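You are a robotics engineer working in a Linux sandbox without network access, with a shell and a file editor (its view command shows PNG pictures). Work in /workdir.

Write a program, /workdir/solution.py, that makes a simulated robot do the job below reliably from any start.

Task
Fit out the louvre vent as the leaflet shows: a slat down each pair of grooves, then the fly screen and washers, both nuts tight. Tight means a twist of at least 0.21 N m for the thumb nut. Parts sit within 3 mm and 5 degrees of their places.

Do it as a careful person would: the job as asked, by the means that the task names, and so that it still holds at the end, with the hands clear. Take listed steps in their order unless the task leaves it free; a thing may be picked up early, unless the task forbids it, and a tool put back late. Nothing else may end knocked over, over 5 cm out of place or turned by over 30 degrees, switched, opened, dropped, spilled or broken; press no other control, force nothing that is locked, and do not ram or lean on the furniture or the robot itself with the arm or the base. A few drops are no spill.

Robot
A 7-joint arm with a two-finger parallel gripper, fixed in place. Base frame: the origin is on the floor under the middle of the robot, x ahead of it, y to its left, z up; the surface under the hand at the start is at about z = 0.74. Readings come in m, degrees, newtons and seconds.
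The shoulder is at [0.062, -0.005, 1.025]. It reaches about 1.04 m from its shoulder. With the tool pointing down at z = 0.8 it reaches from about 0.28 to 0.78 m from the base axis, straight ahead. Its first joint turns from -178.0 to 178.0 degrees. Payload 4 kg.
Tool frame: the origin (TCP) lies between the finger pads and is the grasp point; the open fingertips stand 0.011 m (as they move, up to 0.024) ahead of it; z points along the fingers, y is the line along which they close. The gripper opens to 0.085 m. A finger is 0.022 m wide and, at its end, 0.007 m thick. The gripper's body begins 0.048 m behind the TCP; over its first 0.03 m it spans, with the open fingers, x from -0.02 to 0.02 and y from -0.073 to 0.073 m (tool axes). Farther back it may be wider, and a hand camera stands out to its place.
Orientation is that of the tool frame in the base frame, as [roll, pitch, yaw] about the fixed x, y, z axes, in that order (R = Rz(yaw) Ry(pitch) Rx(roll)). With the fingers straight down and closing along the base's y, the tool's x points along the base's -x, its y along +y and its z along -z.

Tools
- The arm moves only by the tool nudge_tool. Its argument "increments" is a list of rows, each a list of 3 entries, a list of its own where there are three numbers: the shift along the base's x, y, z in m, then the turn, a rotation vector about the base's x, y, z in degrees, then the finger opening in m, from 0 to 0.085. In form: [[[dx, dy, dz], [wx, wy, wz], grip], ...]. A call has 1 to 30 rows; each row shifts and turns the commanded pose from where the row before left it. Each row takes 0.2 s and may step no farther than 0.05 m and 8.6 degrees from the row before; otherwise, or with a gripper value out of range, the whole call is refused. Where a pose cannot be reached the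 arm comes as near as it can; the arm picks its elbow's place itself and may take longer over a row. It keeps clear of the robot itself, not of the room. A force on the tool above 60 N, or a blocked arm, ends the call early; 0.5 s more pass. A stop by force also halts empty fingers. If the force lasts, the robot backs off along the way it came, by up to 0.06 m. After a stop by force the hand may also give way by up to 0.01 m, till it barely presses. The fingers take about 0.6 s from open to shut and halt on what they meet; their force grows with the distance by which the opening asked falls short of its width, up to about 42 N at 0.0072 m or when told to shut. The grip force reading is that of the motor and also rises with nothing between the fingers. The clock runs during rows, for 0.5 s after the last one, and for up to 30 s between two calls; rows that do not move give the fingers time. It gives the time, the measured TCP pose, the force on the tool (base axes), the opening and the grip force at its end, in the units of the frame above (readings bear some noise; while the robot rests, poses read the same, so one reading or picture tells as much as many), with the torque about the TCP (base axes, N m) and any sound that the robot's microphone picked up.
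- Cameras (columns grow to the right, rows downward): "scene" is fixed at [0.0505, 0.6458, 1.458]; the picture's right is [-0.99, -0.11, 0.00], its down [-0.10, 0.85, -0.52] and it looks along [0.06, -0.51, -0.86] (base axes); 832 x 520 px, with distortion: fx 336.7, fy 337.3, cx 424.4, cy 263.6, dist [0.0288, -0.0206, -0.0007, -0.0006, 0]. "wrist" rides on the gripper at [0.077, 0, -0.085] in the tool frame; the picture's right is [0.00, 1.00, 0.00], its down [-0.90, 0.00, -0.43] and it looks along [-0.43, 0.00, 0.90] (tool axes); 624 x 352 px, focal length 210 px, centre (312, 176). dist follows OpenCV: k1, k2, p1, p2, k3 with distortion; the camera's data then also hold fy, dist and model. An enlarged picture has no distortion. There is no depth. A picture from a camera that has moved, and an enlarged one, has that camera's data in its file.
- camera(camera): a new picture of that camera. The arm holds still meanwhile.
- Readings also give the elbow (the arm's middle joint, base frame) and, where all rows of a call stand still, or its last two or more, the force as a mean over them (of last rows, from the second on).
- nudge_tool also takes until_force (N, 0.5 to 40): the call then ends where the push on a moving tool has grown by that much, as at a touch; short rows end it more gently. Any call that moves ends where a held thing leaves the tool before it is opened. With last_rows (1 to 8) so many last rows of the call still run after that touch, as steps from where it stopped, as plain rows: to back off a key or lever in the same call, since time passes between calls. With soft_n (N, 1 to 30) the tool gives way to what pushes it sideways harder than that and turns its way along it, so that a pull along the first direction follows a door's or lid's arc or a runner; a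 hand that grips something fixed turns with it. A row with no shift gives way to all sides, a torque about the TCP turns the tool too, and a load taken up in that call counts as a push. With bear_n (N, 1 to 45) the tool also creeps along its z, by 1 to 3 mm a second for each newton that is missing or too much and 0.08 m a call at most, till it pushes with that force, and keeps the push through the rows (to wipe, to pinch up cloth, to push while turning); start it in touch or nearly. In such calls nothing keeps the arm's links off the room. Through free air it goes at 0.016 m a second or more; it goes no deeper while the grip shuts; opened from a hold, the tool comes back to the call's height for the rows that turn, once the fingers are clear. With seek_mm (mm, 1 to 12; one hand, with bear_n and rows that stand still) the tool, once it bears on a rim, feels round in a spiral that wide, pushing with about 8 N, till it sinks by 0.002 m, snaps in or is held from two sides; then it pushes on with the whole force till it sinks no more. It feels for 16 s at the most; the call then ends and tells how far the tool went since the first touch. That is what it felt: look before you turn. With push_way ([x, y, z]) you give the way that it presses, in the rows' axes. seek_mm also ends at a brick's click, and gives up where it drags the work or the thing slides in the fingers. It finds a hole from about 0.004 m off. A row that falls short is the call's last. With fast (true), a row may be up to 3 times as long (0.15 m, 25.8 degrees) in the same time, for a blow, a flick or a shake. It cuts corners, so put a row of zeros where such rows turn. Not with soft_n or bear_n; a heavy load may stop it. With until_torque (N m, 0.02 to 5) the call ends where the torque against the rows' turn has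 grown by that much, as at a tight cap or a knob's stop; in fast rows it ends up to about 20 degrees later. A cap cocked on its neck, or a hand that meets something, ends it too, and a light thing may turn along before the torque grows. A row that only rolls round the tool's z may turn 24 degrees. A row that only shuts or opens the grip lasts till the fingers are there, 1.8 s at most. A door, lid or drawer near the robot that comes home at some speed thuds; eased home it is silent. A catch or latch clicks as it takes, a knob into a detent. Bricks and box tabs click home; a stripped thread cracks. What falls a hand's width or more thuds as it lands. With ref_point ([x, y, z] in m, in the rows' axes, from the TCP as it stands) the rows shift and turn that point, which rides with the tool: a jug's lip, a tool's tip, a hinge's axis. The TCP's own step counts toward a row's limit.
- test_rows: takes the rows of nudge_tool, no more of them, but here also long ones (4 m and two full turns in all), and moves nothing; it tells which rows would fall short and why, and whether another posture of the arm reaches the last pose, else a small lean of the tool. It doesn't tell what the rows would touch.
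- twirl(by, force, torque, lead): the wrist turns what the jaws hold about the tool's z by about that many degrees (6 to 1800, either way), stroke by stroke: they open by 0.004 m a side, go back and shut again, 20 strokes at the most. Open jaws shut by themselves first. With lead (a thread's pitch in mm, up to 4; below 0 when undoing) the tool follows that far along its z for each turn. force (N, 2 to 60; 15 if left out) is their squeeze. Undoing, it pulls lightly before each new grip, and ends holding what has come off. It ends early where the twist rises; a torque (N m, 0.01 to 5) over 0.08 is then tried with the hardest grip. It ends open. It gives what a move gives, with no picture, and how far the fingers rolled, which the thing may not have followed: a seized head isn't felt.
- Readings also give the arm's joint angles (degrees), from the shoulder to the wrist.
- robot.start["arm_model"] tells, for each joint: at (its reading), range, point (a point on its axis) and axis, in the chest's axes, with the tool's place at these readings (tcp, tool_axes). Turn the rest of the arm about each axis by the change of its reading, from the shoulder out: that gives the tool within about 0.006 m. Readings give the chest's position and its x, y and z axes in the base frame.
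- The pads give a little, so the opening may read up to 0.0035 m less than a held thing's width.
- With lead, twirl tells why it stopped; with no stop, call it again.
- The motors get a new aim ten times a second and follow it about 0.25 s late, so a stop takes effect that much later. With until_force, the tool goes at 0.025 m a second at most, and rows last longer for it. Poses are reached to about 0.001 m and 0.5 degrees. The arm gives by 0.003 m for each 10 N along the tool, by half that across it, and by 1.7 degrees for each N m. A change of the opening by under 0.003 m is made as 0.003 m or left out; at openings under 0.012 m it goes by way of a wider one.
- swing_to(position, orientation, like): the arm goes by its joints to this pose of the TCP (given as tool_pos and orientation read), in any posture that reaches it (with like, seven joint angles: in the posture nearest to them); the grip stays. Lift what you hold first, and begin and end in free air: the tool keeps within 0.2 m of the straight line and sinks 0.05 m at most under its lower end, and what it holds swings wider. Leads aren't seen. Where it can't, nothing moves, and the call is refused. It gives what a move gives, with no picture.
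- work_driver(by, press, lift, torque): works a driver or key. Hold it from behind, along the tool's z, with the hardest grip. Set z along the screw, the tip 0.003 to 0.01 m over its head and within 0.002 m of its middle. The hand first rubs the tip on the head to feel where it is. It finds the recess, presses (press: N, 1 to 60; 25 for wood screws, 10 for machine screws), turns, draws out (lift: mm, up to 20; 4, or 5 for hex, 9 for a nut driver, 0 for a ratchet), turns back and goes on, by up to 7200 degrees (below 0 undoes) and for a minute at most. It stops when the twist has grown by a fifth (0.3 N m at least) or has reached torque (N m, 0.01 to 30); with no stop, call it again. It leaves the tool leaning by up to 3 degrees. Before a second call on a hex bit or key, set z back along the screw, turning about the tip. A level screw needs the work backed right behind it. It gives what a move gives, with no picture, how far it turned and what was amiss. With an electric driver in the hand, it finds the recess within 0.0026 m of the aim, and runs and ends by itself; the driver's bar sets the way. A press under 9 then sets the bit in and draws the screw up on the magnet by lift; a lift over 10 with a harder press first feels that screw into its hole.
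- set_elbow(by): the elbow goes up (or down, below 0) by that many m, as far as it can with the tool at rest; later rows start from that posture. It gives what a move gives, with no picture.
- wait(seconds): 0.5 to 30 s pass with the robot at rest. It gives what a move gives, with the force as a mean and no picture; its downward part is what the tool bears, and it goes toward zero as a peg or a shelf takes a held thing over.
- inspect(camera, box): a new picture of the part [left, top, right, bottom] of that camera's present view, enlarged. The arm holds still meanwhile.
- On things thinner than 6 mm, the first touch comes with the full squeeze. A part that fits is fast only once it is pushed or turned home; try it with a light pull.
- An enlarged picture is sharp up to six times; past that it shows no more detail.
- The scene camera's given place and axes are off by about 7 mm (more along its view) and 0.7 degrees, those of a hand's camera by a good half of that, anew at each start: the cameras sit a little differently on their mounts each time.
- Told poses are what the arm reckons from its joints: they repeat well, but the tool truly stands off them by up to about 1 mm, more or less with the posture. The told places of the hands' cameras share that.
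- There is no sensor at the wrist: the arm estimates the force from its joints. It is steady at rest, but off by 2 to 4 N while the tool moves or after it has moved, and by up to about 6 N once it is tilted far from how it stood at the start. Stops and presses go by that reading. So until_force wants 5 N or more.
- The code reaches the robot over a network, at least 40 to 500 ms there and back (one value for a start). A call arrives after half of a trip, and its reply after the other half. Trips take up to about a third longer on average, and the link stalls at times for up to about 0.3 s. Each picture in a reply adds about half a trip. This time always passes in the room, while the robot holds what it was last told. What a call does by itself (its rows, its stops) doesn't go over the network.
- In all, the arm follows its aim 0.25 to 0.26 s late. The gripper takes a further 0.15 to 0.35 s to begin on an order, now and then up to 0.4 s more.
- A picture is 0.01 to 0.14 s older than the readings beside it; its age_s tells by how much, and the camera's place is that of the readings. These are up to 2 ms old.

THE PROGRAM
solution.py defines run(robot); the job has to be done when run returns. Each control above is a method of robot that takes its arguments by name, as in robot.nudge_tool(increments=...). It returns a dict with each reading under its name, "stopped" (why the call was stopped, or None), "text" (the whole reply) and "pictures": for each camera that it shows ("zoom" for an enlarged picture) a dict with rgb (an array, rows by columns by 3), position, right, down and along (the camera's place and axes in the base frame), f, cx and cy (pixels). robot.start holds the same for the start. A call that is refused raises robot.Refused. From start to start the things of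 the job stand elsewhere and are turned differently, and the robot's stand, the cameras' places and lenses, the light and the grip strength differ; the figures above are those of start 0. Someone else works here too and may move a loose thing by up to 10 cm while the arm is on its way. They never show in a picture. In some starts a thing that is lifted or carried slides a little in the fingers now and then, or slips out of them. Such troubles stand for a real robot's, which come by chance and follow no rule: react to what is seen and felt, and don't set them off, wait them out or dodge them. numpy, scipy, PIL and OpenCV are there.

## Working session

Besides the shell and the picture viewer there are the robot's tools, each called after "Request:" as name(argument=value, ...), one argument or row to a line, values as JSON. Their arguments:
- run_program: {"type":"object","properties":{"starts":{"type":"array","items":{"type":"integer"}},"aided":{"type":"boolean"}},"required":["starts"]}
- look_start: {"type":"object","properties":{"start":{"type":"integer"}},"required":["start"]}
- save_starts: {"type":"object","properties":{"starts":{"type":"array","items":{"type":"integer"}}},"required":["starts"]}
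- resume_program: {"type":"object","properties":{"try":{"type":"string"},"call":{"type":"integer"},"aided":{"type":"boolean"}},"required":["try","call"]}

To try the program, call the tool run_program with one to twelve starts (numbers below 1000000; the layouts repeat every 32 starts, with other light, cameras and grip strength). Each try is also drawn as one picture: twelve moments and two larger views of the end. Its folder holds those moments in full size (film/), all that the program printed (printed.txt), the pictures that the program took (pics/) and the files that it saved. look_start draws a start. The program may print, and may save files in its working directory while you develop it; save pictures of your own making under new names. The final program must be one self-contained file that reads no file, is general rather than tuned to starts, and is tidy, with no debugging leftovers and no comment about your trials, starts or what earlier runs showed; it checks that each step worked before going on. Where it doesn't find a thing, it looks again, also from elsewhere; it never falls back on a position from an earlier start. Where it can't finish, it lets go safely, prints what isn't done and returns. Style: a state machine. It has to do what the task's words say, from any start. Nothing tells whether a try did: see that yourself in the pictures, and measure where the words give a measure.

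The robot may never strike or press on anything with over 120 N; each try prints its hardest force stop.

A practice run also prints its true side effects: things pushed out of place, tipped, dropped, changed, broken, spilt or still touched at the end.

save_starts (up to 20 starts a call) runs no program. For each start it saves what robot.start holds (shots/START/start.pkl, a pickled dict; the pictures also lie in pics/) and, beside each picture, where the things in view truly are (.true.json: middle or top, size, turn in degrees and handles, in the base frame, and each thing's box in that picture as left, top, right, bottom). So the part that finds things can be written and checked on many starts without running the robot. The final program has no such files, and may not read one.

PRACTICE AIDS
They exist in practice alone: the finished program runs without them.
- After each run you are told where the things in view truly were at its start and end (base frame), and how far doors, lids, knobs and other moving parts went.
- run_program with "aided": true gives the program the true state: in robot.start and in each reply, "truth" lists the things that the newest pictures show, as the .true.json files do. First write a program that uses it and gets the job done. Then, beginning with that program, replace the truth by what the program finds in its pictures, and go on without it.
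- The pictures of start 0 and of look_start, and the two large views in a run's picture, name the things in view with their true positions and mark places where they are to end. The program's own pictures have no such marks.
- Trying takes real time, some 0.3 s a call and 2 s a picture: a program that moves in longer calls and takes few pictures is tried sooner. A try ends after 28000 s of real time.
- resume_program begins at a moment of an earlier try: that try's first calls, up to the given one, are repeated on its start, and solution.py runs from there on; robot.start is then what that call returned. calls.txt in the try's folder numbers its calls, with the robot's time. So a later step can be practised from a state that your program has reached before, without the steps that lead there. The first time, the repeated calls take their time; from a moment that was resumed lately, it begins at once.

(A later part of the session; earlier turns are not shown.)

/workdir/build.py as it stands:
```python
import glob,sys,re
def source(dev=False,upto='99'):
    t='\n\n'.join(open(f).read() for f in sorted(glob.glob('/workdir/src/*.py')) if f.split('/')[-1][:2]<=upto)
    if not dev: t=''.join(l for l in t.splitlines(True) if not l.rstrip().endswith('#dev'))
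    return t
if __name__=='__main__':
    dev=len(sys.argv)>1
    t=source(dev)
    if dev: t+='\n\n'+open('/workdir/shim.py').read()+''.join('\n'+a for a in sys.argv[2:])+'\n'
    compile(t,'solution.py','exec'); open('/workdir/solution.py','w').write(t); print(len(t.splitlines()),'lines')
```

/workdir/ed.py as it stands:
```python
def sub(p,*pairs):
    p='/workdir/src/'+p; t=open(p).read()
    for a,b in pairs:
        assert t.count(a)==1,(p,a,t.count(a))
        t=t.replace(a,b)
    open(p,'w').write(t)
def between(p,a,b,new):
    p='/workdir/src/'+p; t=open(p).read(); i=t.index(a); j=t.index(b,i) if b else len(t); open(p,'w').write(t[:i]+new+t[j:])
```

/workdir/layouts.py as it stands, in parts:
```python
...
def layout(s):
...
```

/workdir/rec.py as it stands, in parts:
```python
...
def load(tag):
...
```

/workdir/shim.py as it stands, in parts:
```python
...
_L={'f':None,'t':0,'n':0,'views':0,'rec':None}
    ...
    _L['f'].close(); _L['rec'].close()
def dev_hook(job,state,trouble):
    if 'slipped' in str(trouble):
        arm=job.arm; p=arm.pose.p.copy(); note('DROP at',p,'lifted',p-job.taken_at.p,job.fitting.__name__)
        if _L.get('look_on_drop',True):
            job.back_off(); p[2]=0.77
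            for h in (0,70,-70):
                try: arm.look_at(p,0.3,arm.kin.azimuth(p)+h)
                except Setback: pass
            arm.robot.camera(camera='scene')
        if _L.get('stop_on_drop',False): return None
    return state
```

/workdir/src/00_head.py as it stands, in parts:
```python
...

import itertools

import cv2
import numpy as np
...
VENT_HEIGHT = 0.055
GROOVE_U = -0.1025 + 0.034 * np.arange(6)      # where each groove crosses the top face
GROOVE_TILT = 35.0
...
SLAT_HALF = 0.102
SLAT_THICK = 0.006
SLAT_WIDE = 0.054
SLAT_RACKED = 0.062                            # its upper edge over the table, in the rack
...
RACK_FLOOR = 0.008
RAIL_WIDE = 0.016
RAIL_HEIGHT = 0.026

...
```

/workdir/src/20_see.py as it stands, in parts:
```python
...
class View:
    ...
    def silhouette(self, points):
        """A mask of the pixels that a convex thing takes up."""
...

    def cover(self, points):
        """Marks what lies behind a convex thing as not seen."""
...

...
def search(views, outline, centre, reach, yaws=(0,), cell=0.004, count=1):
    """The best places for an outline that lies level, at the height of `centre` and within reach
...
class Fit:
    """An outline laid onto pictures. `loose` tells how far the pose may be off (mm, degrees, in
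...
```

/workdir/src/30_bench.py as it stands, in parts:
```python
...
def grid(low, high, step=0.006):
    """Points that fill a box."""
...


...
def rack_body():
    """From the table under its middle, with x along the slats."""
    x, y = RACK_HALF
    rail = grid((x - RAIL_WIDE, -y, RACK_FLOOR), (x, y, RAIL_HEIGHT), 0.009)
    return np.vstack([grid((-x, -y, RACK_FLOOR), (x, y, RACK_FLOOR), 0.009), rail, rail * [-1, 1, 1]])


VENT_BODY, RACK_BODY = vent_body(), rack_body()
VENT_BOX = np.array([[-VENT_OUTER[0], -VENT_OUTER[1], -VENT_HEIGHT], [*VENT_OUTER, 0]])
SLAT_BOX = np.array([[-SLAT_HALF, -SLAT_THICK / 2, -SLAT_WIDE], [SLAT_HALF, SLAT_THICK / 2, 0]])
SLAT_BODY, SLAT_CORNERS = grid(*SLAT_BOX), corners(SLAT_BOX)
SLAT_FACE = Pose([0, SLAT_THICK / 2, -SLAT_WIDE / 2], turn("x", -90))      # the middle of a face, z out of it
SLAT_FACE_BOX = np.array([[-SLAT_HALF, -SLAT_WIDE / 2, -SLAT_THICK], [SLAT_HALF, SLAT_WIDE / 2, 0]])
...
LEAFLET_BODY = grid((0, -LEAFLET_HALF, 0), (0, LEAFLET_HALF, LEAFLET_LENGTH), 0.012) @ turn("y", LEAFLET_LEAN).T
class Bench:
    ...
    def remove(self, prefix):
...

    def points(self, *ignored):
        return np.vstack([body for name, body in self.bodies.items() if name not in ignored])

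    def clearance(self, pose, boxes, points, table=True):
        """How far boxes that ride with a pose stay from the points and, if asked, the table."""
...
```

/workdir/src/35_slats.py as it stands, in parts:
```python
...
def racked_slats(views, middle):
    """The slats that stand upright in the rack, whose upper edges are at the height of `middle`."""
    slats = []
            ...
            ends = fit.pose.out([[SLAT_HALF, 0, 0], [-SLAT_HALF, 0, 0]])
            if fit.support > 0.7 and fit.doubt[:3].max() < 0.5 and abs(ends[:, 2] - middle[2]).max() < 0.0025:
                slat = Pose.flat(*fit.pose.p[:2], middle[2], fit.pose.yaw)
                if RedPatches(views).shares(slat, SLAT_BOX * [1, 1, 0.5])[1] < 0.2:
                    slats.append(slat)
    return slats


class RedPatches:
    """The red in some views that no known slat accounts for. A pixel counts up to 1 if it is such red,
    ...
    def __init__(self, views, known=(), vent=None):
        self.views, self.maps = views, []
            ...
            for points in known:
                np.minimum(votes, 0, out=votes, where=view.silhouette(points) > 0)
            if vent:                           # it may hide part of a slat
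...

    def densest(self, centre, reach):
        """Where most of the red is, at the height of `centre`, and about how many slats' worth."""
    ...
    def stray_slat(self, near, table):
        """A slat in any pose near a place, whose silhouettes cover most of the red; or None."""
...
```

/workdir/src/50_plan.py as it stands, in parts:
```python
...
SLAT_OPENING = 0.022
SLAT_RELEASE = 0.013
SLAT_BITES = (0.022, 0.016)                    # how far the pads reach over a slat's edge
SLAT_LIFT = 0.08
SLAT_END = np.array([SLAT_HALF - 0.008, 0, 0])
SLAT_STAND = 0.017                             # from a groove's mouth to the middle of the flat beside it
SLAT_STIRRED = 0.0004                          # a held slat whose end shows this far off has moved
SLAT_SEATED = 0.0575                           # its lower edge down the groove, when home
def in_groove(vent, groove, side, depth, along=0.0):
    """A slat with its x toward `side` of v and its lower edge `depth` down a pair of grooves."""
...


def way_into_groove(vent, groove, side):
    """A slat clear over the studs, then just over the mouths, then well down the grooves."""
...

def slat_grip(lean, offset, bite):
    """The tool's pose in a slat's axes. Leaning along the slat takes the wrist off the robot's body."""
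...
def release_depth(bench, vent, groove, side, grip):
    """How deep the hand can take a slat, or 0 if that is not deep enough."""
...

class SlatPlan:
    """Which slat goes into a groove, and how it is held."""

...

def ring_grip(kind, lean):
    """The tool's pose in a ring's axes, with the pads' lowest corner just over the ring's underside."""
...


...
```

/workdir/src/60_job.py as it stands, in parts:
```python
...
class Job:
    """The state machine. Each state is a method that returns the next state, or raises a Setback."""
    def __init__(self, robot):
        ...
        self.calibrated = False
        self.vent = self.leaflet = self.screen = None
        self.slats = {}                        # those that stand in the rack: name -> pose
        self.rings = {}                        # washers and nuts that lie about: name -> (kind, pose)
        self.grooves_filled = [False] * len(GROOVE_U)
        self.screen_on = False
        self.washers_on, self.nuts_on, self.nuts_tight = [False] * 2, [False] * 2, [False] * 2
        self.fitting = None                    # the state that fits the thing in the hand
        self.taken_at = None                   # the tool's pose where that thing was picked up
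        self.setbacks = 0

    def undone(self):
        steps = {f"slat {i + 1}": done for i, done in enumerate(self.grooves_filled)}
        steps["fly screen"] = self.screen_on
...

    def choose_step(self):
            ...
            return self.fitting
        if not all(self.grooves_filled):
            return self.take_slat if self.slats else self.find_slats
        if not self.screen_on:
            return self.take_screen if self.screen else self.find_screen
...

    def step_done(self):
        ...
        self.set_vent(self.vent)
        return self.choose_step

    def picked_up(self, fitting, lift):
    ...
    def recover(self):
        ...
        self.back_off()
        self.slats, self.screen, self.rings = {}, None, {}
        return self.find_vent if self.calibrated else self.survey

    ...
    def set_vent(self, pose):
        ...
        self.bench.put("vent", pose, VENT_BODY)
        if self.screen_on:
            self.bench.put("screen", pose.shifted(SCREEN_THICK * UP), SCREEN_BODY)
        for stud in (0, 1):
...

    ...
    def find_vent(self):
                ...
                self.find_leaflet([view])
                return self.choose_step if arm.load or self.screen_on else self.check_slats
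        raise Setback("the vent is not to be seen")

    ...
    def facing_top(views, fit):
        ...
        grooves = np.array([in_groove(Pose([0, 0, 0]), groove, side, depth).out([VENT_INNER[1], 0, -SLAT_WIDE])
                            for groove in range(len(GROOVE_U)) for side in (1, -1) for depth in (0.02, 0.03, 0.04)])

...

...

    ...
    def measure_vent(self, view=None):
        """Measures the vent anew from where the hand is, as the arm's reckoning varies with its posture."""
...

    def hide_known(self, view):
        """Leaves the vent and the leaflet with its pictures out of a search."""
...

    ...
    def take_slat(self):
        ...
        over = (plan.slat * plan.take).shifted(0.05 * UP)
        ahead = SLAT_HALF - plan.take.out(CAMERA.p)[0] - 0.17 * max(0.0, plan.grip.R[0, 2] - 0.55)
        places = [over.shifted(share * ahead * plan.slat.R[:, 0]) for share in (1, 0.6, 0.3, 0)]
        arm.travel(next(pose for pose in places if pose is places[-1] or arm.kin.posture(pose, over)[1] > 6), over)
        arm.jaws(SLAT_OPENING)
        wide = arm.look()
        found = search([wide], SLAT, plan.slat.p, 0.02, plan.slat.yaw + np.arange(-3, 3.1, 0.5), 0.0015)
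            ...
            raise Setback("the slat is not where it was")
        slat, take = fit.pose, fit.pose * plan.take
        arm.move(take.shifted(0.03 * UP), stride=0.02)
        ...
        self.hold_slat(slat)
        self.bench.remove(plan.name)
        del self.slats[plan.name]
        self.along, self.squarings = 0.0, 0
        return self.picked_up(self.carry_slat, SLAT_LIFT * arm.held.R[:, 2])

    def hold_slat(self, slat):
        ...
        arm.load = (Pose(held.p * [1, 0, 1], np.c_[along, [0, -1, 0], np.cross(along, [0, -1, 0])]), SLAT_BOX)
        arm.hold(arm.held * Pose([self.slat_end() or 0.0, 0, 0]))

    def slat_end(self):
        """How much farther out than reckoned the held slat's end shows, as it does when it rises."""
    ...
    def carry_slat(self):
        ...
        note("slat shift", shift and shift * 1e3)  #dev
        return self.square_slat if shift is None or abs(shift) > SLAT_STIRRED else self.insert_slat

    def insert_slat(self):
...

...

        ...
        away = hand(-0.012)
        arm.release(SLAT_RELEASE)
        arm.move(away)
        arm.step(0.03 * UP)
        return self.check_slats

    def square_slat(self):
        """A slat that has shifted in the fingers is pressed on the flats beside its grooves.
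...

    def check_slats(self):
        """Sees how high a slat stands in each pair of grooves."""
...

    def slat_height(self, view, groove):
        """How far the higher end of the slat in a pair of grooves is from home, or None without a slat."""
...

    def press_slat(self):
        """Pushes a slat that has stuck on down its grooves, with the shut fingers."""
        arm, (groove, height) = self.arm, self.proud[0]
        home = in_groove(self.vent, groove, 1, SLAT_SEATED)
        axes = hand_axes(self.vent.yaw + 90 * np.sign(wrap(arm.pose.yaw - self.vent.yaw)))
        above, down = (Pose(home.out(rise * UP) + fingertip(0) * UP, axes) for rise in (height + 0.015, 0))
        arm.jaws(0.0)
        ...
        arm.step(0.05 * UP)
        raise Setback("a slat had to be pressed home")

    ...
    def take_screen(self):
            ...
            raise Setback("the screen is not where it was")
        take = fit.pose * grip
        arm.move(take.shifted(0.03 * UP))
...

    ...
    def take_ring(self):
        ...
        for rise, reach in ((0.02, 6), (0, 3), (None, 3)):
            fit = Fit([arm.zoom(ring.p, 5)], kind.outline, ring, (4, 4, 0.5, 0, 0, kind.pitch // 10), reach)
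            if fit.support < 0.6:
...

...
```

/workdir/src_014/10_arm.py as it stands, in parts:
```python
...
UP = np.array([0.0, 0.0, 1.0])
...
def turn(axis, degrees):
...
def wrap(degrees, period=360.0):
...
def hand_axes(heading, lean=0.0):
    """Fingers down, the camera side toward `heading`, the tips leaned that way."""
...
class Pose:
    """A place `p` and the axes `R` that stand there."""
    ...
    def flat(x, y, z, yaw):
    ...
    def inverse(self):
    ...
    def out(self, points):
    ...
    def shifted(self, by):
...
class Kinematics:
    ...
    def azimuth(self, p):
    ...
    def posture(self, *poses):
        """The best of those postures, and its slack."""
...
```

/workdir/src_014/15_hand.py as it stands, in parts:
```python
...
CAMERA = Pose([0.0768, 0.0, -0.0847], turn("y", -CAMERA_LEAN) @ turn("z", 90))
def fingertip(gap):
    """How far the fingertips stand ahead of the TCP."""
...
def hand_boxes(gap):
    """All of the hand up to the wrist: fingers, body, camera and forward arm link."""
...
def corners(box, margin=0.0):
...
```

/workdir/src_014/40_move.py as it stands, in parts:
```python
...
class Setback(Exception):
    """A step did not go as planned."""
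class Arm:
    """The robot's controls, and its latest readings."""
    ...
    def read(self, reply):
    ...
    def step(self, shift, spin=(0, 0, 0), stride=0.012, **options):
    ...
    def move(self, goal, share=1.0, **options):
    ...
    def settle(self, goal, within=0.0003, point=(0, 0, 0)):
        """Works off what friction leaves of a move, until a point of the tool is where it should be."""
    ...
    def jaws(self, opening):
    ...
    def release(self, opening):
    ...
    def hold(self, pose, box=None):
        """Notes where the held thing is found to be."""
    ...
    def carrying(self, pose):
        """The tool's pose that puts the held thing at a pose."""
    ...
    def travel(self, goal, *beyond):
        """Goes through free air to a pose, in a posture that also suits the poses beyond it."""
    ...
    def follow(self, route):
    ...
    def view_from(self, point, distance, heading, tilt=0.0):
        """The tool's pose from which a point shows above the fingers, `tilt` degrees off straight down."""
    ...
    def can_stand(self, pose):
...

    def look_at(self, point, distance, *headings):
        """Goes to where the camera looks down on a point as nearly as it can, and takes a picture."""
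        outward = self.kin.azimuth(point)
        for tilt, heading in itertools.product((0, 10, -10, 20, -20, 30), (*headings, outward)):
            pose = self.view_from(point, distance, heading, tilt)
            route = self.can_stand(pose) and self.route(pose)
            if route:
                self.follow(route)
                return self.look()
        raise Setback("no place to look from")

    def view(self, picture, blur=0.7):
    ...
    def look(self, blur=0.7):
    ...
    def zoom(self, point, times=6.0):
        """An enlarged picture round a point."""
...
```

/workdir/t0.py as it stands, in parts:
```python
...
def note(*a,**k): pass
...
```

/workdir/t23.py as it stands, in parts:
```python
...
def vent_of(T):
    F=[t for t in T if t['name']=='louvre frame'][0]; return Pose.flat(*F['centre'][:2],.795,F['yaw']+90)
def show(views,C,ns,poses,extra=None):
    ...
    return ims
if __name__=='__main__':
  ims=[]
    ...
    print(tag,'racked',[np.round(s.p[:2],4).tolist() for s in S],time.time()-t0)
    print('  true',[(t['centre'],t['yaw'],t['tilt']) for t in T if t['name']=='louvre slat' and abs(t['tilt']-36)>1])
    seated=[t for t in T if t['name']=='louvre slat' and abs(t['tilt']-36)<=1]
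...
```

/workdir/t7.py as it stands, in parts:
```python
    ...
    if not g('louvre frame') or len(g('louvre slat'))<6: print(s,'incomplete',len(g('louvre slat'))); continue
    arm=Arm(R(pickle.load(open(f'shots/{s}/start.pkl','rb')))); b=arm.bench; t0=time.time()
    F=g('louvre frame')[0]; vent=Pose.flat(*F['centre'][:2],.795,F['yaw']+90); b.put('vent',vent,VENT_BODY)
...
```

View /workdir/v1.png

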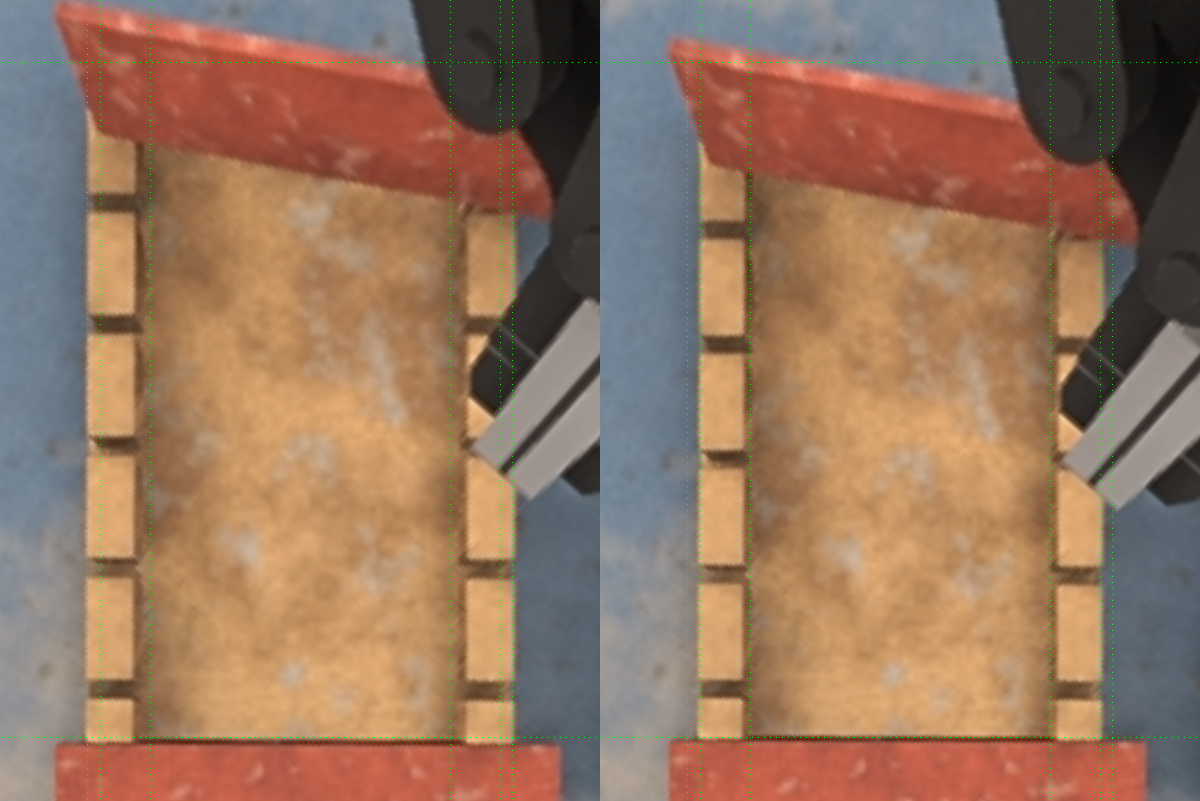

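```bash
cd /workdir; python - <<'E'
from ed import *
sub('00_head.py',("RAIL_WIDE = 0.016\n","RAIL_SPAN = (0.062, 0.080)\n"))
sub('30_bench.py',("grid((x - RAIL_WIDE, -y, RACK_FLOOR), (x, y, RAIL_HEIGHT), 0.009)","grid((RAIL_SPAN[0], -y, RACK_FLOOR), (RAIL_SPAN[1], y, RAIL_HEIGHT), 0.01)"),
('''    def points(self, *ignored):''','''    def named(self, prefix):
        return [body for name, body in self.bodies.items() if name.startswith(prefix)]

    def points(self, *ignored):'''))
sub('35_slats.py',("if fit.support > 0.7 and fit.doubt[:3].max() < 0.5 and","if fit.support > 0.75 and fit.doubt[0] < 2 and"),
("where=view.silhouette(points) > 0)","where=cv2.dilate(view.silhouette(points), np.ones((3, 3))) > 0)"),
("                    slats.append(slat)\n","                    slats.append(slat)\n                    note('racked', fit.pose.p, ends[:, 2], fit.support, fit.doubt[:6])  #dev\n"))
between('50_plan.py','class SlatPlan:','def ring_grip','''def canted(cant, bite):
    """Jaws that meet a slat `cant` degrees askew turn it as they shut. Gives where it will be in them,
    in its present axes, and the opening that takes it in."""
    gap = (SLAT_THICK + bite * np.sin(np.radians(abs(cant)))) / np.cos(np.radians(cant))
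    side = np.array([0, np.sign(cant) / 2, 0])
    return Pose(SLAT_THICK * side, turn("x", cant)) * Pose(-gap * side), max(SLAT_OPENING, gap + 0.01)


def ways_round(slat):
    """The poses that stand for the same slat, with neither long edge that points down as the upper one."""
    poses = (slat * Pose(-SLAT_WIDE / 2 * UP, turn("xz", angles)) * Pose(SLAT_WIDE / 2 * UP)
             for angles in itertools.product((0, 180), repeat=2))
    return [pose for pose in poses if pose.R[2, 2] > -0.2]


def face_take(arm, slat, grip, bite, points):
    """The least canted way to get the jaws over a slat's upper edge: (cant, posture, slack), or None."""
    tilt = np.degrees(np.arccos(np.clip(slat.R[2, 2], -1, 1)))
    righting = [cant * -np.sign(slat.R[2, 1]) for cant in range(20, 61, 5) if cant < tilt]
    for cant in [0, 4, -4, 8, -8, 12, -12] + righting:
        seat, opening = canted(cant, bite)
        way = [slat * seat * Pose(back * UP) * grip for back in (0, 0.015, 0.03, 0.06)]
        if all(arm.bench.clearance(tool, hand_boxes(opening), points) > 0.002 for tool in way):
            q, slack = arm.kin.posture(way[0], way[-1], way[0].shifted(SLAT_LIFT * UP))
            if slack > 8:
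                return cant, q, slack
    return None


def plan_slat(arm, vent, groove, slats):
    """Which of some slats goes into a groove and how it is held by its faces, or None."""
    best, plan = -np.inf, None
    for lean, offset, bite in itertools.product(range(20, 61, 5), (0.0, 0.02, 0.04, 0.06), SLAT_BITES):
        if offset > 0.002 * (lean - 20):       # the slat's far end has to stay in the picture
            continue
        grip = slat_grip(lean, offset, bite)
        for side in (1, -1):
            put, put_slack = arm.kin.posture(*(pose * grip for pose in way_into_groove(vent, groove, side)))
            depth = put_slack > 4 and release_depth(arm.bench, vent, groove, side, grip)
            base = min(put_slack, 16) + 1500 * min(depth, 0.026) + 700 * bite - 60 * offset - 0.1 * lean
            for name in slats if depth and base + 16 > best else ():
                for slat in ways_round(slats[name]):
                    take = face_take(arm, slat, grip, bite, arm.bench.points())
                    if take:
                        cant, q, slack = take
                        merit = base + min(slack, 16) - 8 * abs(cant) ** 0.5 - 0.02 * np.abs(put - q).sum()
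                        if merit > best:
                            seat, opening = canted(cant, bite)
                            best, plan = merit, SimpleNamespace(name=name, slat=slat, seat=seat, opening=opening,
                                                                grip=grip, groove=groove, side=side)
                            plan.dev = (lean, offset, bite, cant, depth, slack, np.abs(put - q).max())  #dev
    return plan


def laid_out(vent, heading):
    """The upper face of a slat that lies across the far end of the vent, with room under its near edge."""
    return vent * Pose.flat(SLAT_LAID, 0, SLAT_THICK, heading)


def plan_edge_grip(arm, vent, slats):
    """How one of some slats that lie more or less flat is held across its width, or None."""
    kin, bench = arm.kin, arm.bench
    best, plan = -np.inf, None
    for name, slat in slats.items():
        points = bench.points(name)
        face = max((slat * Pose.flat(0, 0, 0, yaw) * SLAT_FACE for yaw in (0, 180)), key=lambda face: face.R[2, 2])
        if face.p[2] < bench.table + SLAT_THICK + 0.003:
            face = Pose.flat(*face.p[:2], bench.table + SLAT_THICK, face.yaw)
        for flip, lean, bite, offset in itertools.product((0, 180), (0, 12, 25), (0.011, 0.008, 0.0052),
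                                                          np.arange(-0.1, 0.101, 0.005)):
            merit = 2000 * bite - 0.5 * lean - 200 * abs(offset)
            axes = hand_axes(0, lean)
            grip = Pose([offset, 0, fingertip(SLAT_WIDE) * -axes[2, 2] + 0.011 * abs(axes[2, 0]) - bite], axes)
            start = face * Pose.flat(0, 0, 0, flip)
            way = [start * Pose(back * UP) * grip for back in (0, 0.02, 0.06)]
            if (merit + 16 > best and bench.clearance(way[0], hand_boxes(SLAT_WIDE), points) > 0.0005
                    and all(bench.clearance(tool, hand_boxes(SLAT_SPAN), points) > 0.0025 for tool in way)):
                q, slack = kin.posture(*way, way[0].shifted(SLAT_LIFT * UP))
                for heading in (90, -90) if slack > 8 else ():
                    laid = laid_out(vent, heading) * grip
                    put, put_slack = kin.posture(laid.shifted(0.06 * UP), laid)
                    total = merit + min(slack, put_slack, 16) - 0.02 * np.abs(put - q).sum()
                    if put_slack > 6 and total > best:
                        best, plan = total, SimpleNamespace(name=name, face=start, grip=grip, heading=heading)
                        plan.dev = (lean, bite, offset, slack, put_slack)  #dev
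    return plan


''')
sub('50_plan.py',("SLAT_RELEASE = 0.013\n","SLAT_RELEASE = 0.013\nSLAT_SPAN = 0.066                              # the opening for a grip across its width\n"),
("SLAT_STIRRED =","SLAT_LAID = 0.113                              # u of the middle of a fallen slat that is laid on the vent\nSLAT_STIRRED ="))
sub('00_head.py',("import itertools\n","import itertools\nfrom types import SimpleNamespace\n"))
sub('40_move.py',('''    def look_at(self, point, distance, *headings):
        """Goes to where the camera looks down on a point as nearly as it can, and takes a picture."""
        outward = self.kin.azimuth(point)
        for tilt, heading in itertools.product((0, 10, -10, 20, -20, 30), (*headings, outward)):
            pose = self.view_from(point, distance, heading, tilt)
            route = self.can_stand(pose) and self.route(pose)
            if route:
                self.follow(route)
                return self.look()
        raise Setback("no place to look from")
''','''    def try_look(self, pose):
        route = self.can_stand(pose) and self.route(pose)
        if not route:
            return None
        self.follow(route)
        return self.look()

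    def look_at(self, point, distance, *headings):
        """Goes to where the camera looks down on a point as nearly as it can, and takes a picture."""
        outward = self.kin.azimuth(point)
        for tilt, heading in itertools.product((0, 10, -10, 20, -20, 30), (*headings, outward)):
            view = self.try_look(self.view_from(point, distance, heading, tilt))
            if view:
                return view
        raise Setback("no place to look from")

    def look_round(self, point, distance):
        """Pictures of a point from the left, from the right, from this side and from as far over as may be."""
        views, outward = [], self.kin.azimuth(point)
        for choices in ([(-75, 25), (-55, 28), (-35, 32)], [(0, -12), (0, 0), (0, 10), (0, 18)],
                        [(0, 32), (0, 22), (0, -25)], [(75, 25), (55, 28), (35, 32)]):
            tries = (self.try_look(self.view_from(point, distance, outward + turned, tilt)) for turned, tilt in choices)
            views += itertools.islice(filter(None, tries), 1)
        return views or [self.look_at(point, distance)]
'''))
J='60_job.py'
sub(J,('''        self.vent = self.leaflet = self.screen = None
        self.slats = {}                        # those that stand in the rack: name -> pose
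''','''        self.vent = self.leaflet = self.rack = self.screen = None
        self.racked, self.strays = {}, {}      # slats that stand in the rack, or have fallen: name -> pose
'''),("        self.grooves_filled = [False] * len(GROOVE_U)\n","        self.seated = 0                        # slats in their grooves, counted from the near side\n"),
("        self.taken_at = None ","        self.checking = None                   # the state that checks the thing last let go\n        self.taken_at = None "),
('''steps = {f"slat {i + 1}": done for i, done in enumerate(self.grooves_filled)}''','''steps = {f"slat {i + 1}": i < self.seated for i in range(SLATS)}'''),
('''        if not all(self.grooves_filled):
            return self.take_slat if self.slats else self.find_slats
''','''        if self.checking:
            return self.checking
        if self.seated < SLATS:
            return self.choose_slat if self.racked or self.strays else self.find_slats
'''),
("        self.setbacks = 0\n        self.set_vent(self.vent)","        self.setbacks, self.checking = 0, None\n        self.set_vent(self.vent)"),
("self.slats, self.screen, self.rings = {}, None, {}","self.racked, self.strays, self.screen, self.rings = {}, {}, None, {}"),
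('''        if self.screen_on:
            self.bench.put("screen", pose.shifted''','''        for groove in range(self.seated):
            self.bench.put(f"slat seated {groove}", in_groove(pose, groove, 1, SLAT_SEATED), SLAT_BODY)
        if self.screen_on:
            self.bench.put("screen", pose.shifted'''),
("return self.choose_step if arm.load or self.screen_on else self.check_slats","return self.choose_step"),
("for groove in range(len(GROOVE_U)) for side","for groove in range(SLATS) for side"))
sub('00_head.py',("GROOVE_U = -0.1025 + 0.034 * np.arange(6)      #","SLATS = 6\nGROOVE_U = -0.1025 + 0.034 * np.arange(SLATS)  #"))
between(J,'    def hide_known(self, view):','        ahead = SLAT_HALF','''    def hide_leaflet(self, view):
        """Leaves the leaflet with its pictures out of a search."""
        if self.leaflet:
            points = self.bench.bodies["leaflet"]
            view.cover(points[view.depth(points) > 0.02])
        return view

    def hide_known(self, view):
        view.cover(self.vent.out(corners(VENT_BOX)))
        return self.hide_leaflet(view)

    # -- slats

    def note_slat(self, slats, pose):
        name = f"slat loose {len(self.racked) + len(self.strays)}"
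        slats[name] = pose
        self.bench.put(name, pose, SLAT_BODY)

    def red_patches(self, views):
        return RedPatches([self.hide_leaflet(view) for view in views], self.bench.named("slat"), self.vent)

    def find_slats(self):
        """Looks for slats in the rack and then, if some are missing, all round."""
        arm, bench = self.arm, self.bench
        top = np.r_[self.vent.p[:2], bench.table + SLAT_RACKED]
        middle = self.rack.p if self.rack else RedPatches(list(map(self.hide_known, self.overviews))).densest(top, 0.6)[0]
        top[:2] = middle[:2]
        views = [self.hide_leaflet(view) for view in arm.look_round(top, 0.36)]
        bench.remove("slat loose")
        for slat in racked_slats(views, top):
            self.note_slat(self.racked, slat)
        if len(self.racked) == SLATS:
            self.rack = Pose.flat(*np.mean([slat.p[:2] for slat in self.racked.values()], 0), bench.table, slat.yaw)
            bench.put("rack", self.rack, RACK_BODY)
        for spot in [top, *self.vent.out([[0, 0, 0], [0.05, -0.3, 0], [0.2, 0.45, 0], [0.25, 0.15, 0]])]:
            while self.seated + len(self.racked) + len(self.strays) < SLATS:
                views = views or [arm.look_at(spot, 0.42)]
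                near, amount = self.red_patches(views).densest(np.r_[spot[:2], bench.table + 0.03], 0.3)
                note("red at", near, amount)  #dev
                stray = amount > 0.05 and self.red_patches(arm.look_round(near, 0.3)).stray_slat(near, bench.table)
                if not stray:
                    break
                self.note_slat(self.strays, stray)
            views = None
        note("slats", len(self.racked), len(self.strays))  #dev
        if not (self.racked or self.strays):
            raise Setback("no slat is to be seen")
        return self.choose_step

    def choose_slat(self):
        """Fallen slats come first: by their faces if a finger gets under them, else by their edges."""
        arm = self.arm
        for plan, state in ((lambda: plan_slat(arm, self.vent, self.seated, self.strays), self.take_stray),
                            (lambda: plan_edge_grip(arm, self.vent, self.strays), self.take_by_edges),
                            (lambda: plan_slat(arm, self.vent, self.seated, self.racked), self.take_slat)):
            self.plan = plan()
            if self.plan:
                note("plan", self.seated, self.plan.name, self.plan.dev)  #dev
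                return state
        raise Setback("no slat can be brought to its grooves")

    def slat_taken(self, fitting, lift):
        self.bench.remove(self.plan.name)
        for slats in (self.racked, self.strays):
            slats.pop(self.plan.name, None)
        self.along, self.squarings = 0.0, 0
        return self.picked_up(fitting, lift)

    def take_by_edges(self):
        arm, plan = self.arm, self.plan
        above, take = (plan.face * Pose(back * UP) * plan.grip for back in (0.06, 0))
        arm.jaws(SLAT_SPAN)
        arm.travel(above, take)
        if not (arm.move(take, stride=0.006, until_force=10) and arm.settle(take, 0.0004)):
            raise Setback("the fingers met something over the fallen slat")
        arm.jaws(0.0)
        if abs(arm.gap - SLAT_WIDE) > 0.004:
            raise Setback("the fingers did not close on the fallen slat")
        arm.hold(arm.pose * plan.grip.inverse(), SLAT_FACE_BOX)
        return self.slat_taken(self.lay_out_slat, SLAT_LIFT * UP)

    def lay_out_slat(self):
        arm = self.arm

        def hand(height):
            return arm.carrying(laid_out(self.vent, self.plan.heading).shifted(height * UP))

        arm.travel(hand(0.05), hand(0))
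        arm.move(hand(0.02), until_force=10)
        arm.move(hand(0), stride=0.003, until_force=10)
        arm.release(SLAT_SPAN)
        arm.step(0.05 * UP)
        self.strays[self.plan.name] = laid_out(self.vent, self.plan.heading) * SLAT_FACE.inverse()
        self.bench.put(self.plan.name, self.strays[self.plan.name], SLAT_BODY)
        return self.choose_step

    def take_stray(self):
        """The jaws go over the upper edge of a slat that leans or lies, and right it as they shut and rise."""
        arm, plan = self.arm, self.plan
        above, take = (plan.slat * plan.seat * Pose(back * UP) * plan.grip for back in (0.06, 0))
        arm.jaws(plan.opening)
        arm.travel(above, take)
        if not (arm.move(take, stride=0.006, until_force=10) and arm.settle(take, 0.0006)):
            raise Setback("the fingers met something over the fallen slat")
        arm.jaws(0.0)
        note("scoop", arm.gap, arm.force)  #dev
        rise = SLAT_WIDE * max(0.0, (plan.slat * plan.seat).R[2, 2] - plan.slat.R[2, 2])
        arm.step(rise * UP, stride=0.002)
        note("scoop", arm.gap, arm.force)  #dev
        if not 0.003 < arm.gap < 0.009:
            raise Setback("the fingers did not close on the fallen slat")
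        arm.hold(arm.pose * plan.grip.inverse(), SLAT_BOX)
        self.held_true = False
        return self.slat_taken(self.carry_slat, SLAT_LIFT * UP)

    def take_slat(self):
        arm, plan = self.arm, self.plan
        grip = plan.seat * plan.grip
        over = (plan.slat * grip).shifted(0.05 * UP)
''')
sub(J,("SLAT_HALF - plan.take.out(CAMERA.p)[0]","SLAT_HALF - grip.out(CAMERA.p)[0]"),("arm.jaws(SLAT_OPENING)\n        wide","arm.jaws(plan.opening)\n        wide"),
("fit.pose * plan.take","fit.pose * grip"),
('''        self.bench.remove(plan.name)
        del self.slats[plan.name]
        self.along, self.squarings = 0.0, 0
        return self.picked_up(self.carry_slat,''','''        return self.slat_taken(self.carry_slat,'''),
("        arm.hold(arm.held * Pose([self.slat_end() or 0.0, 0, 0]))\n","        arm.hold(arm.held * Pose([self.slat_end() or 0.0, 0, 0]))\n        self.held_true = True\n"),
('''        return self.square_slat if shift is None or abs(shift) > SLAT_STIRRED else self.insert_slat''',
'''        return self.insert_slat if self.held_true and shift is not None and abs(shift) < SLAT_STIRRED else self.square_slat'''),
('''        arm.release(SLAT_RELEASE)
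        arm.move(away)
        arm.step(0.03 * UP)
        return self.check_slats
''','''        arm.release(SLAT_RELEASE)
        self.checking, self.pressed = self.check_slat, False
        arm.move(away)
        arm.step(0.03 * UP)
        return self.check_slat
'''))
between(J,'    def check_slats(self):','    def slat_height','''    def check_slat(self):
        """Sees whether the slat has slid home."""
        arm = self.arm
        heading = self.vent.yaw + 90 * np.sign(wrap(arm.pose.yaw - self.vent.yaw))
        self.measure_vent(arm.look_at(self.vent.out([0.05, 0, 0]), 0.3, heading))
        self.proud = self.slat_height(arm.zoom(self.vent.out([GROOVE_U[self.seated], 0, 0]), 1.8), self.seated)
        note("height", self.seated, self.proud and self.proud * 1e3)  #dev
        if self.proud is not None and self.proud < 0.0025:
            self.seated += 1
            return self.step_done
        if self.proud is not None and not self.pressed:
            return self.press_slat
        self.checking = None
        raise Setback("the slat is not down its grooves")

''')
sub(J,('''        arm, (groove, height) = self.arm, self.proud[0]
        home = in_groove(self.vent, groove, 1, SLAT_SEATED)''','''        arm, self.pressed = self.arm, True
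        home = in_groove(self.vent, self.seated, 1, SLAT_SEATED)'''),("for rise in (height + 0.015, 0))","for rise in (self.proud + 0.015, 0))"),
('''        raise Setback("a slat had to be pressed home")''','''        return self.check_slat'''),
('''            fit = Fit([arm.zoom(ring.p, 5)], kind.outline, ring, (4, 4, 0.5''','''            fit = Fit([self.hide_known(arm.zoom(ring.p, 5))], kind.outline, ring, (4, 4, 0.5'''))
E
grep -n "self.slats\|grooves_filled" src/*.py
cat > t13.py <<'E'
from t0 import *
from layouts import layout
class R:
    def __init__(s,st): s.start=st
def setup(s):
    L=layout(s); g=lambda n:[t for t in L if t['name']==n]
    if not g('louvre frame') or len(g('louvre slat'))<6: return None
    arm=Arm(R(pickle.load(open(f'shots/{s}/start.pkl','rb')))); b=arm.bench
    F=g('louvre frame')[0]; vent=Pose.flat(*F['centre'][:2],.795,F['yaw']+90); b.put('vent',vent,VENT_BODY)
    if g('leaflet'): T=g('leaflet')[0]; lf=Pose.flat(*T['centre'][:2],.74,T['yaw']+90)*Pose([-.094,0,0])
    else: lf=vent*Pose([.2,0,-.055])
    b.put('leaflet',lf,LEAFLET_BODY)
    slats={f's{i}':Pose.flat(*t['centre'][:2],.802,t['yaw']) for i,t in enumerate(sorted(g('louvre slat'),key=lambda t:t['centre'][0]))}
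    for n,p in slats.items(): b.put(n,p,SLAT_BODY)
    rack=Pose.flat(*np.mean([p.p[:2] for p in slats.values()],0),.74,p.yaw); b.put('rack',rack,RACK_BODY)
    return arm,b,vent,slats,rack
fmt=lambda P:'%+d l%d o%d b%d c%d d%d'%(P.side,P.dev[0],P.dev[1]*1e3,P.dev[2]*1e3,P.dev[3],round(P.dev[4]*1e3)) if P else 'NONE'
if __name__=='__main__':
  for s in map(int,sys.argv[1:]):
    S=setup(s)
    if not S: continue
    arm,b,vent,slats,rack=S; o=[]; o2=[]; t0=time.time()
    for gr in range(6):
        lay=laid_out(vent,90)*SLAT_FACE.inverse(); b.put('x',lay,SLAT_BODY); o2.append(fmt(plan_slat(arm,vent,gr,{'x':lay}))); b.remove('x')
        P=plan_slat(arm,vent,gr,slats); o.append(fmt(P))
        if P: slats.pop(P.name); b.remove(P.name)
        b.put(f'seated {gr}',in_groove(vent,gr,1,SLAT_SEATED),SLAT_BODY)
    print(s,vent.p[:2],*o,round(time.time()-t0),sep='|',flush=True); print('    scoop',*o2,sep='|')
E
python t13.py 0 7 10 26
```

```text
Traceback (most recent call last):
  File "/workdir/t13.py", line 19, in <module>
    for s in map(int,sys.argv[1:]):
                     ^^^
NameError: name 'sys' is not defined. Did you forget to import 'sys'?
```

```bash
cd /workdir; sed -i '1a import sys,time' t13.py; timeout 500 python t13.py 0 7 10 26
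```

```text
0|[0.45 0.15]|-1 l30 o0 b16 c0 d26|-1 l20 o0 b22 c0 d36|-1 l20 o0 b22 c0 d36|-1 l20 o0 b22 c0 d36|-1 l20 o0 b22 c0 d36|-1 l20 o0 b22 c0 d36|58
    scoop|-1 l25 o0 b16 c-25 d24|-1 l20 o0 b22 c-25 d36|-1 l20 o0 b22 c-25 d36|-1 l20 o0 b22 c-35 d36|-1 l20 o0 b22 c-45 d36|-1 l30 o0 b22 c-60 d36
7|[0.45 0.  ]|-1 l55 o0 b16 c0 d26|-1 l45 o20 b22 c0 d28|-1 l45 o0 b22 c0 d28|-1 l40 o0 b22 c0 d32|-1 l35 o0 b22 c0 d36|-1 l25 o0 b22 c0 d36|61
    scoop|+1 l50 o0 b16 c50 d26|-1 l45 o0 b22 c-45 d28|+1 l45 o0 b22 c45 d28|+1 l40 o0 b22 c45 d32|+1 l35 o0 b22 c45 d36|+1 l25 o0 b22 c-55 d36
10|[ 0.353 -0.283]|-1 l50 o0 b16 c0 d26|-1 l45 o0 b22 c0 d28|-1 l40 o0 b22 c0 d32|-1 l35 o0 b22 c0 d36|-1 l30 o0 b22 c0 d36|-1 l20 o0 b22 c0 d36|67
    scoop|-1 l50 o0 b16 c-50 d26|-1 l45 o0 b22 c-45 d28|-1 l40 o0 b22 c-45 d32|-1 l35 o0 b22 c-45 d36|-1 l30 o0 b22 c-45 d36|+1 l20 o0 b22 c-55 d36
26|[0.55 0.1 ]|-1 l30 o0 b16 c0 d26|-1 l20 o0 b22 c0 d36|-1 l35 o0 b22 c0 d36|-1 l25 o0 b22 c0 d36|-1 l30 o0 b22 c0 d36|-1 l30 o0 b22 c-8 d36|77
    scoop|-1 l20 o0 b16 c-25 d26|-1 l20 o0 b22 c-25 d36|-1 l20 o0 b22 c-25 d36|+1 l20 o0 b22 c35 d36|-1 l35 o0 b22 c-45 d36|+1 l20 o0 b22 c55 d36
```

```bash
cd /workdir; python - <<'E'
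from ed import *
sub('50_plan.py',("    best, plan = -np.inf, None\n    for lean, offset, bite in","    best, plan, points = -np.inf, None, arm.bench.points()\n    for lean, offset, bite in"),("face_take(arm, slat, grip, bite, arm.bench.points())","face_take(arm, slat, grip, bite, points)"),
('''        if all(arm.bench.clearance(tool, hand_boxes(opening), points) > 0.002 for tool in way):
            q, slack = arm.kin.posture(way[0], way[-1], way[0].shifted(SLAT_LIFT * UP))
            if slack > 8:
                return cant, q, slack
''','''        q, slack = arm.kin.posture(way[0], way[-1], way[0].shifted(SLAT_LIFT * UP))
        if slack > 8 and all(arm.bench.clearance(tool, hand_boxes(opening), points) > 0.002 for tool in way):
            return cant, q, slack
'''))
t=open('shim.py').read()
t=t[:t.index("def dev_hook")]+'''def dev_hook(job,state,trouble):
    if 'slipped' in str(trouble):
        arm=job.arm; p=arm.pose.p.copy(); note('DROP at',p,'lifted',p-job.taken_at.p,job.fitting.__name__)
        if _L.get('stop_on_drop',False): return None
    return state
_picked=Job.picked_up
def _picked_up(job,fitting,lift):
    state=_picked(job,fitting,lift); _L['lifts']=_L.get('lifts',0)+1
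    d=_L.get('drop',{}).get(_L['lifts'])
    if d:
        arm=job.arm; A=job.rack.R if fitting.__name__.endswith('slat') else job.vent.R
        for sh,sp in d: arm.step(A@np.array(sh)*(np.sign(A[:,1]@job.vent.R[:,0]) if A is job.rack.R else 1)**np.array([1,1,0]),A@np.array(sp)*(np.sign(A[:,1]@job.vent.R[:,0]) if A is job.rack.R else 1)**np.array([1,1,0]))
        arm.release(0.05); raise Setback('slipped (test)')
    return state
Job.picked_up=_picked_up
_choose=Job.choose_step
def choose_step(job):
    if job.seated>=_L.get('stop_at',99): return None
    return _choose(job)
Job.choose_step=choose_step
'''
open('shim.py','w').write(t)
E
python build.py dev; cat > lg.py <<'E'
import sys,re
for tag in sys.argv[1].split(','):
    a=int(sys.argv[2]) if len(sys.argv)>2 else 0; b=int(sys.argv[3]) if len(sys.argv)>3 else 1e9
    print('==',tag); out=[]
    for l in open(f'/workdir/runs/{tag}/log.txt'):
        m=re.match(r'(\d+) (\d+)s +(.*)',l)
        if not m: print(l.rstrip()); continue
        n=int(m[1]); s=m[3]
        if not a<=n<=b or re.match(r'fit|travel|groove shade|racked|STATE (choose_step|step_done)|mount|ring (nut|washer)',s): continue
        s=re.sub(r'stop: (\w+) stopped in row (\d+): the force on the tool changed.*',r'[stop r\2]',s)
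        s=re.sub(r'(\d+\.\d\d)\d+(?=[\] )]|$)',lambda m:m[0] if m[0].startswith('0.') and re.search('at|stray|scoop|plan',s[:8]) else m[1],s)
        out.append(('\n%d %ss '%(n,m[2])+s[6:]) if s.startswith('STATE') else s[:110])
    print(' | '.join(out))
E
```

```text
1803 lines
```

Request:
run_program(
  starts=[5,8],
  aided=true,
)

```text
start 5: the program ran to its end; ended at 2408 s after 1008 calls; force stops 0; side effects: none; picture: runs/015_start5/film.png
truly, at the start (base frame, m): louvre slat middle [0.431, 0.443, 0.775], turned -96.0 degrees; louvre slat middle [0.477, 0.438, 0.775], turned -96.0 degrees; louvre slat middle [0.523, 0.434, 0.775], turned -96.0 degrees; louvre slat middle [0.569, 0.429, 0.775], turned -96.0 degrees; louvre slat middle [0.614, 0.424, 0.775], turned -96.0 degrees; louvre slat middle [0.66, 0.42, 0.775], turned -96.0 degrees; fly screen middle [0.498, -0.176, 0.755], turned -88.0 degrees; rubber washer middle [0.704, -0.083, 0.744], turned 50.0 degrees; rubber washer middle [0.693, -0.028, 0.744], turned 174.0 degrees; thumb nut middle [0.752, 0.109, 0.748], turned 11.0 degrees; thumb nut middle [0.698, -0.14, 0.748], turned 6.0 degrees; louvre frame middle [0.55, 0.15, 0.782], turned -90.0 degrees; slat rack middle [0.546, 0.431, 0.753], turned -96.0 degrees
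truly, at the end (base frame, m): louvre slat middle [0.533, 0.15, 0.77], turned 90.0 degrees; louvre slat middle [0.465, 0.15, 0.77], turned -90.0 degrees; louvre slat middle [0.499, 0.149, 0.77], turned 90.0 degrees; louvre slat middle [0.567, 0.149, 0.77], turned 90.0 degrees; louvre slat middle [0.601, 0.149, 0.77], turned 90.0 degrees; louvre slat middle [0.635, 0.149, 0.77], turned 90.0 degrees; fly screen middle [0.55, 0.151, 0.81], turned -90.0 degrees; rubber washer middle [0.55, 0.037, 0.807], turned -21.0 degrees; thumb nut middle [0.55, 0.264, 0.819], turned 88.0 degrees; thumb nut middle [0.55, 0.036, 0.819], turned 85.0 degrees; louvre frame middle [0.55, 0.15, 0.782], turned -90.0 degrees; slat rack middle [0.546, 0.431, 0.753], turned -96.0 degrees; leaflet middle [0.898, 0.091, 0.873], turned -86.0 degrees
setback: the part slipped out of the fingers
setback: the slat does not come to rest on the vent
setback: the slat does not come to rest on the vent
setback: the slat does not enter its grooves
setback: the part slipped out of the fingers
setback: the slat does not enter its grooves
setback: the slat does not come to rest on the vent
setback: the part slipped out of the fingers
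done: six slats, the fly screen and both washers are in place, and both nuts are tight

start 8: the program ran to its end; ended at 894 s after 442 calls; force stops 0; side effects: none; picture: runs/015_start8/film.png
truly, at the start (base frame, m): louvre slat middle [0.313, 0.475, 0.775], turned -69.0 degrees; louvre slat middle [0.356, 0.492, 0.775], turned -69.0 degrees; louvre slat middle [0.399, 0.508, 0.775], turned -69.0 degrees; louvre slat middle [0.442, 0.525, 0.775], turned -69.0 degrees; louvre slat middle [0.485, 0.541, 0.775], turned -69.0 degrees; louvre slat middle [0.528, 0.557, 0.775], turned -69.0 degrees; fly screen middle [0.405, -0.176, 0.755], turned 79.0 degrees; rubber washer middle [0.597, -0.119, 0.744], turned 24.0 degrees; rubber washer middle [0.642, 0.24, 0.744], turned -123.0 degrees; thumb nut middle [0.759, -0.108, 0.748], turned -158.0 degrees; thumb nut middle [0.637, 0.018, 0.748], turned -146.0 degrees; louvre frame middle [0.45, 0.2, 0.782], turned -90.0 degrees; leaflet middle [0.822, 0.196, 0.873], turned -91.0 degrees
truly, at the end (base frame, m): louvre slat middle [0.399, 0.201, 0.77], turned 90.0 degrees; louvre slat middle [0.404, 0.501, 0.786], turned -69.0 degrees; louvre slat middle [0.442, 0.525, 0.775], turned -69.0 degrees; louvre slat middle [0.485, 0.541, 0.775], turned -69.0 degrees; louvre slat middle [0.528, 0.557, 0.775], turned -69.0 degrees; fly screen middle [0.405, -0.176, 0.755], turned 79.0 degrees; rubber washer middle [0.597, -0.119, 0.744], turned 24.0 degrees; rubber washer middle [0.642, 0.24, 0.744], turned -123.0 degrees; thumb nut middle [0.759, -0.108, 0.748], turned -158.0 degrees; thumb nut middle [0.637, 0.018, 0.748], turned -146.0 degrees; slat rack middle [0.421, 0.516, 0.753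], turned -69.0 degrees; louvre frame middle [0.45, 0.2, 0.782], turned -90.0 degrees
setback: the slat does not come to rest on the vent
setback: the slat does not come to rest on the vent
setback: the slat does not come to rest on the vent
setback: the slat does not come to rest on the vent
setback: the slat does not come to rest on the vent
setback: the slat does not come to rest on the vent
setback: the slat does not enter its grooves
setback: the slat does not come to rest on the vent
setback: the slat does not come to rest on the vent
setback: the slat does not enter its grooves
not done: slat 3, slat 4, slat 5, slat 6, fly screen, left washer, left nut, tightening the left nut, right washer, right nut, tightening the right nut
```

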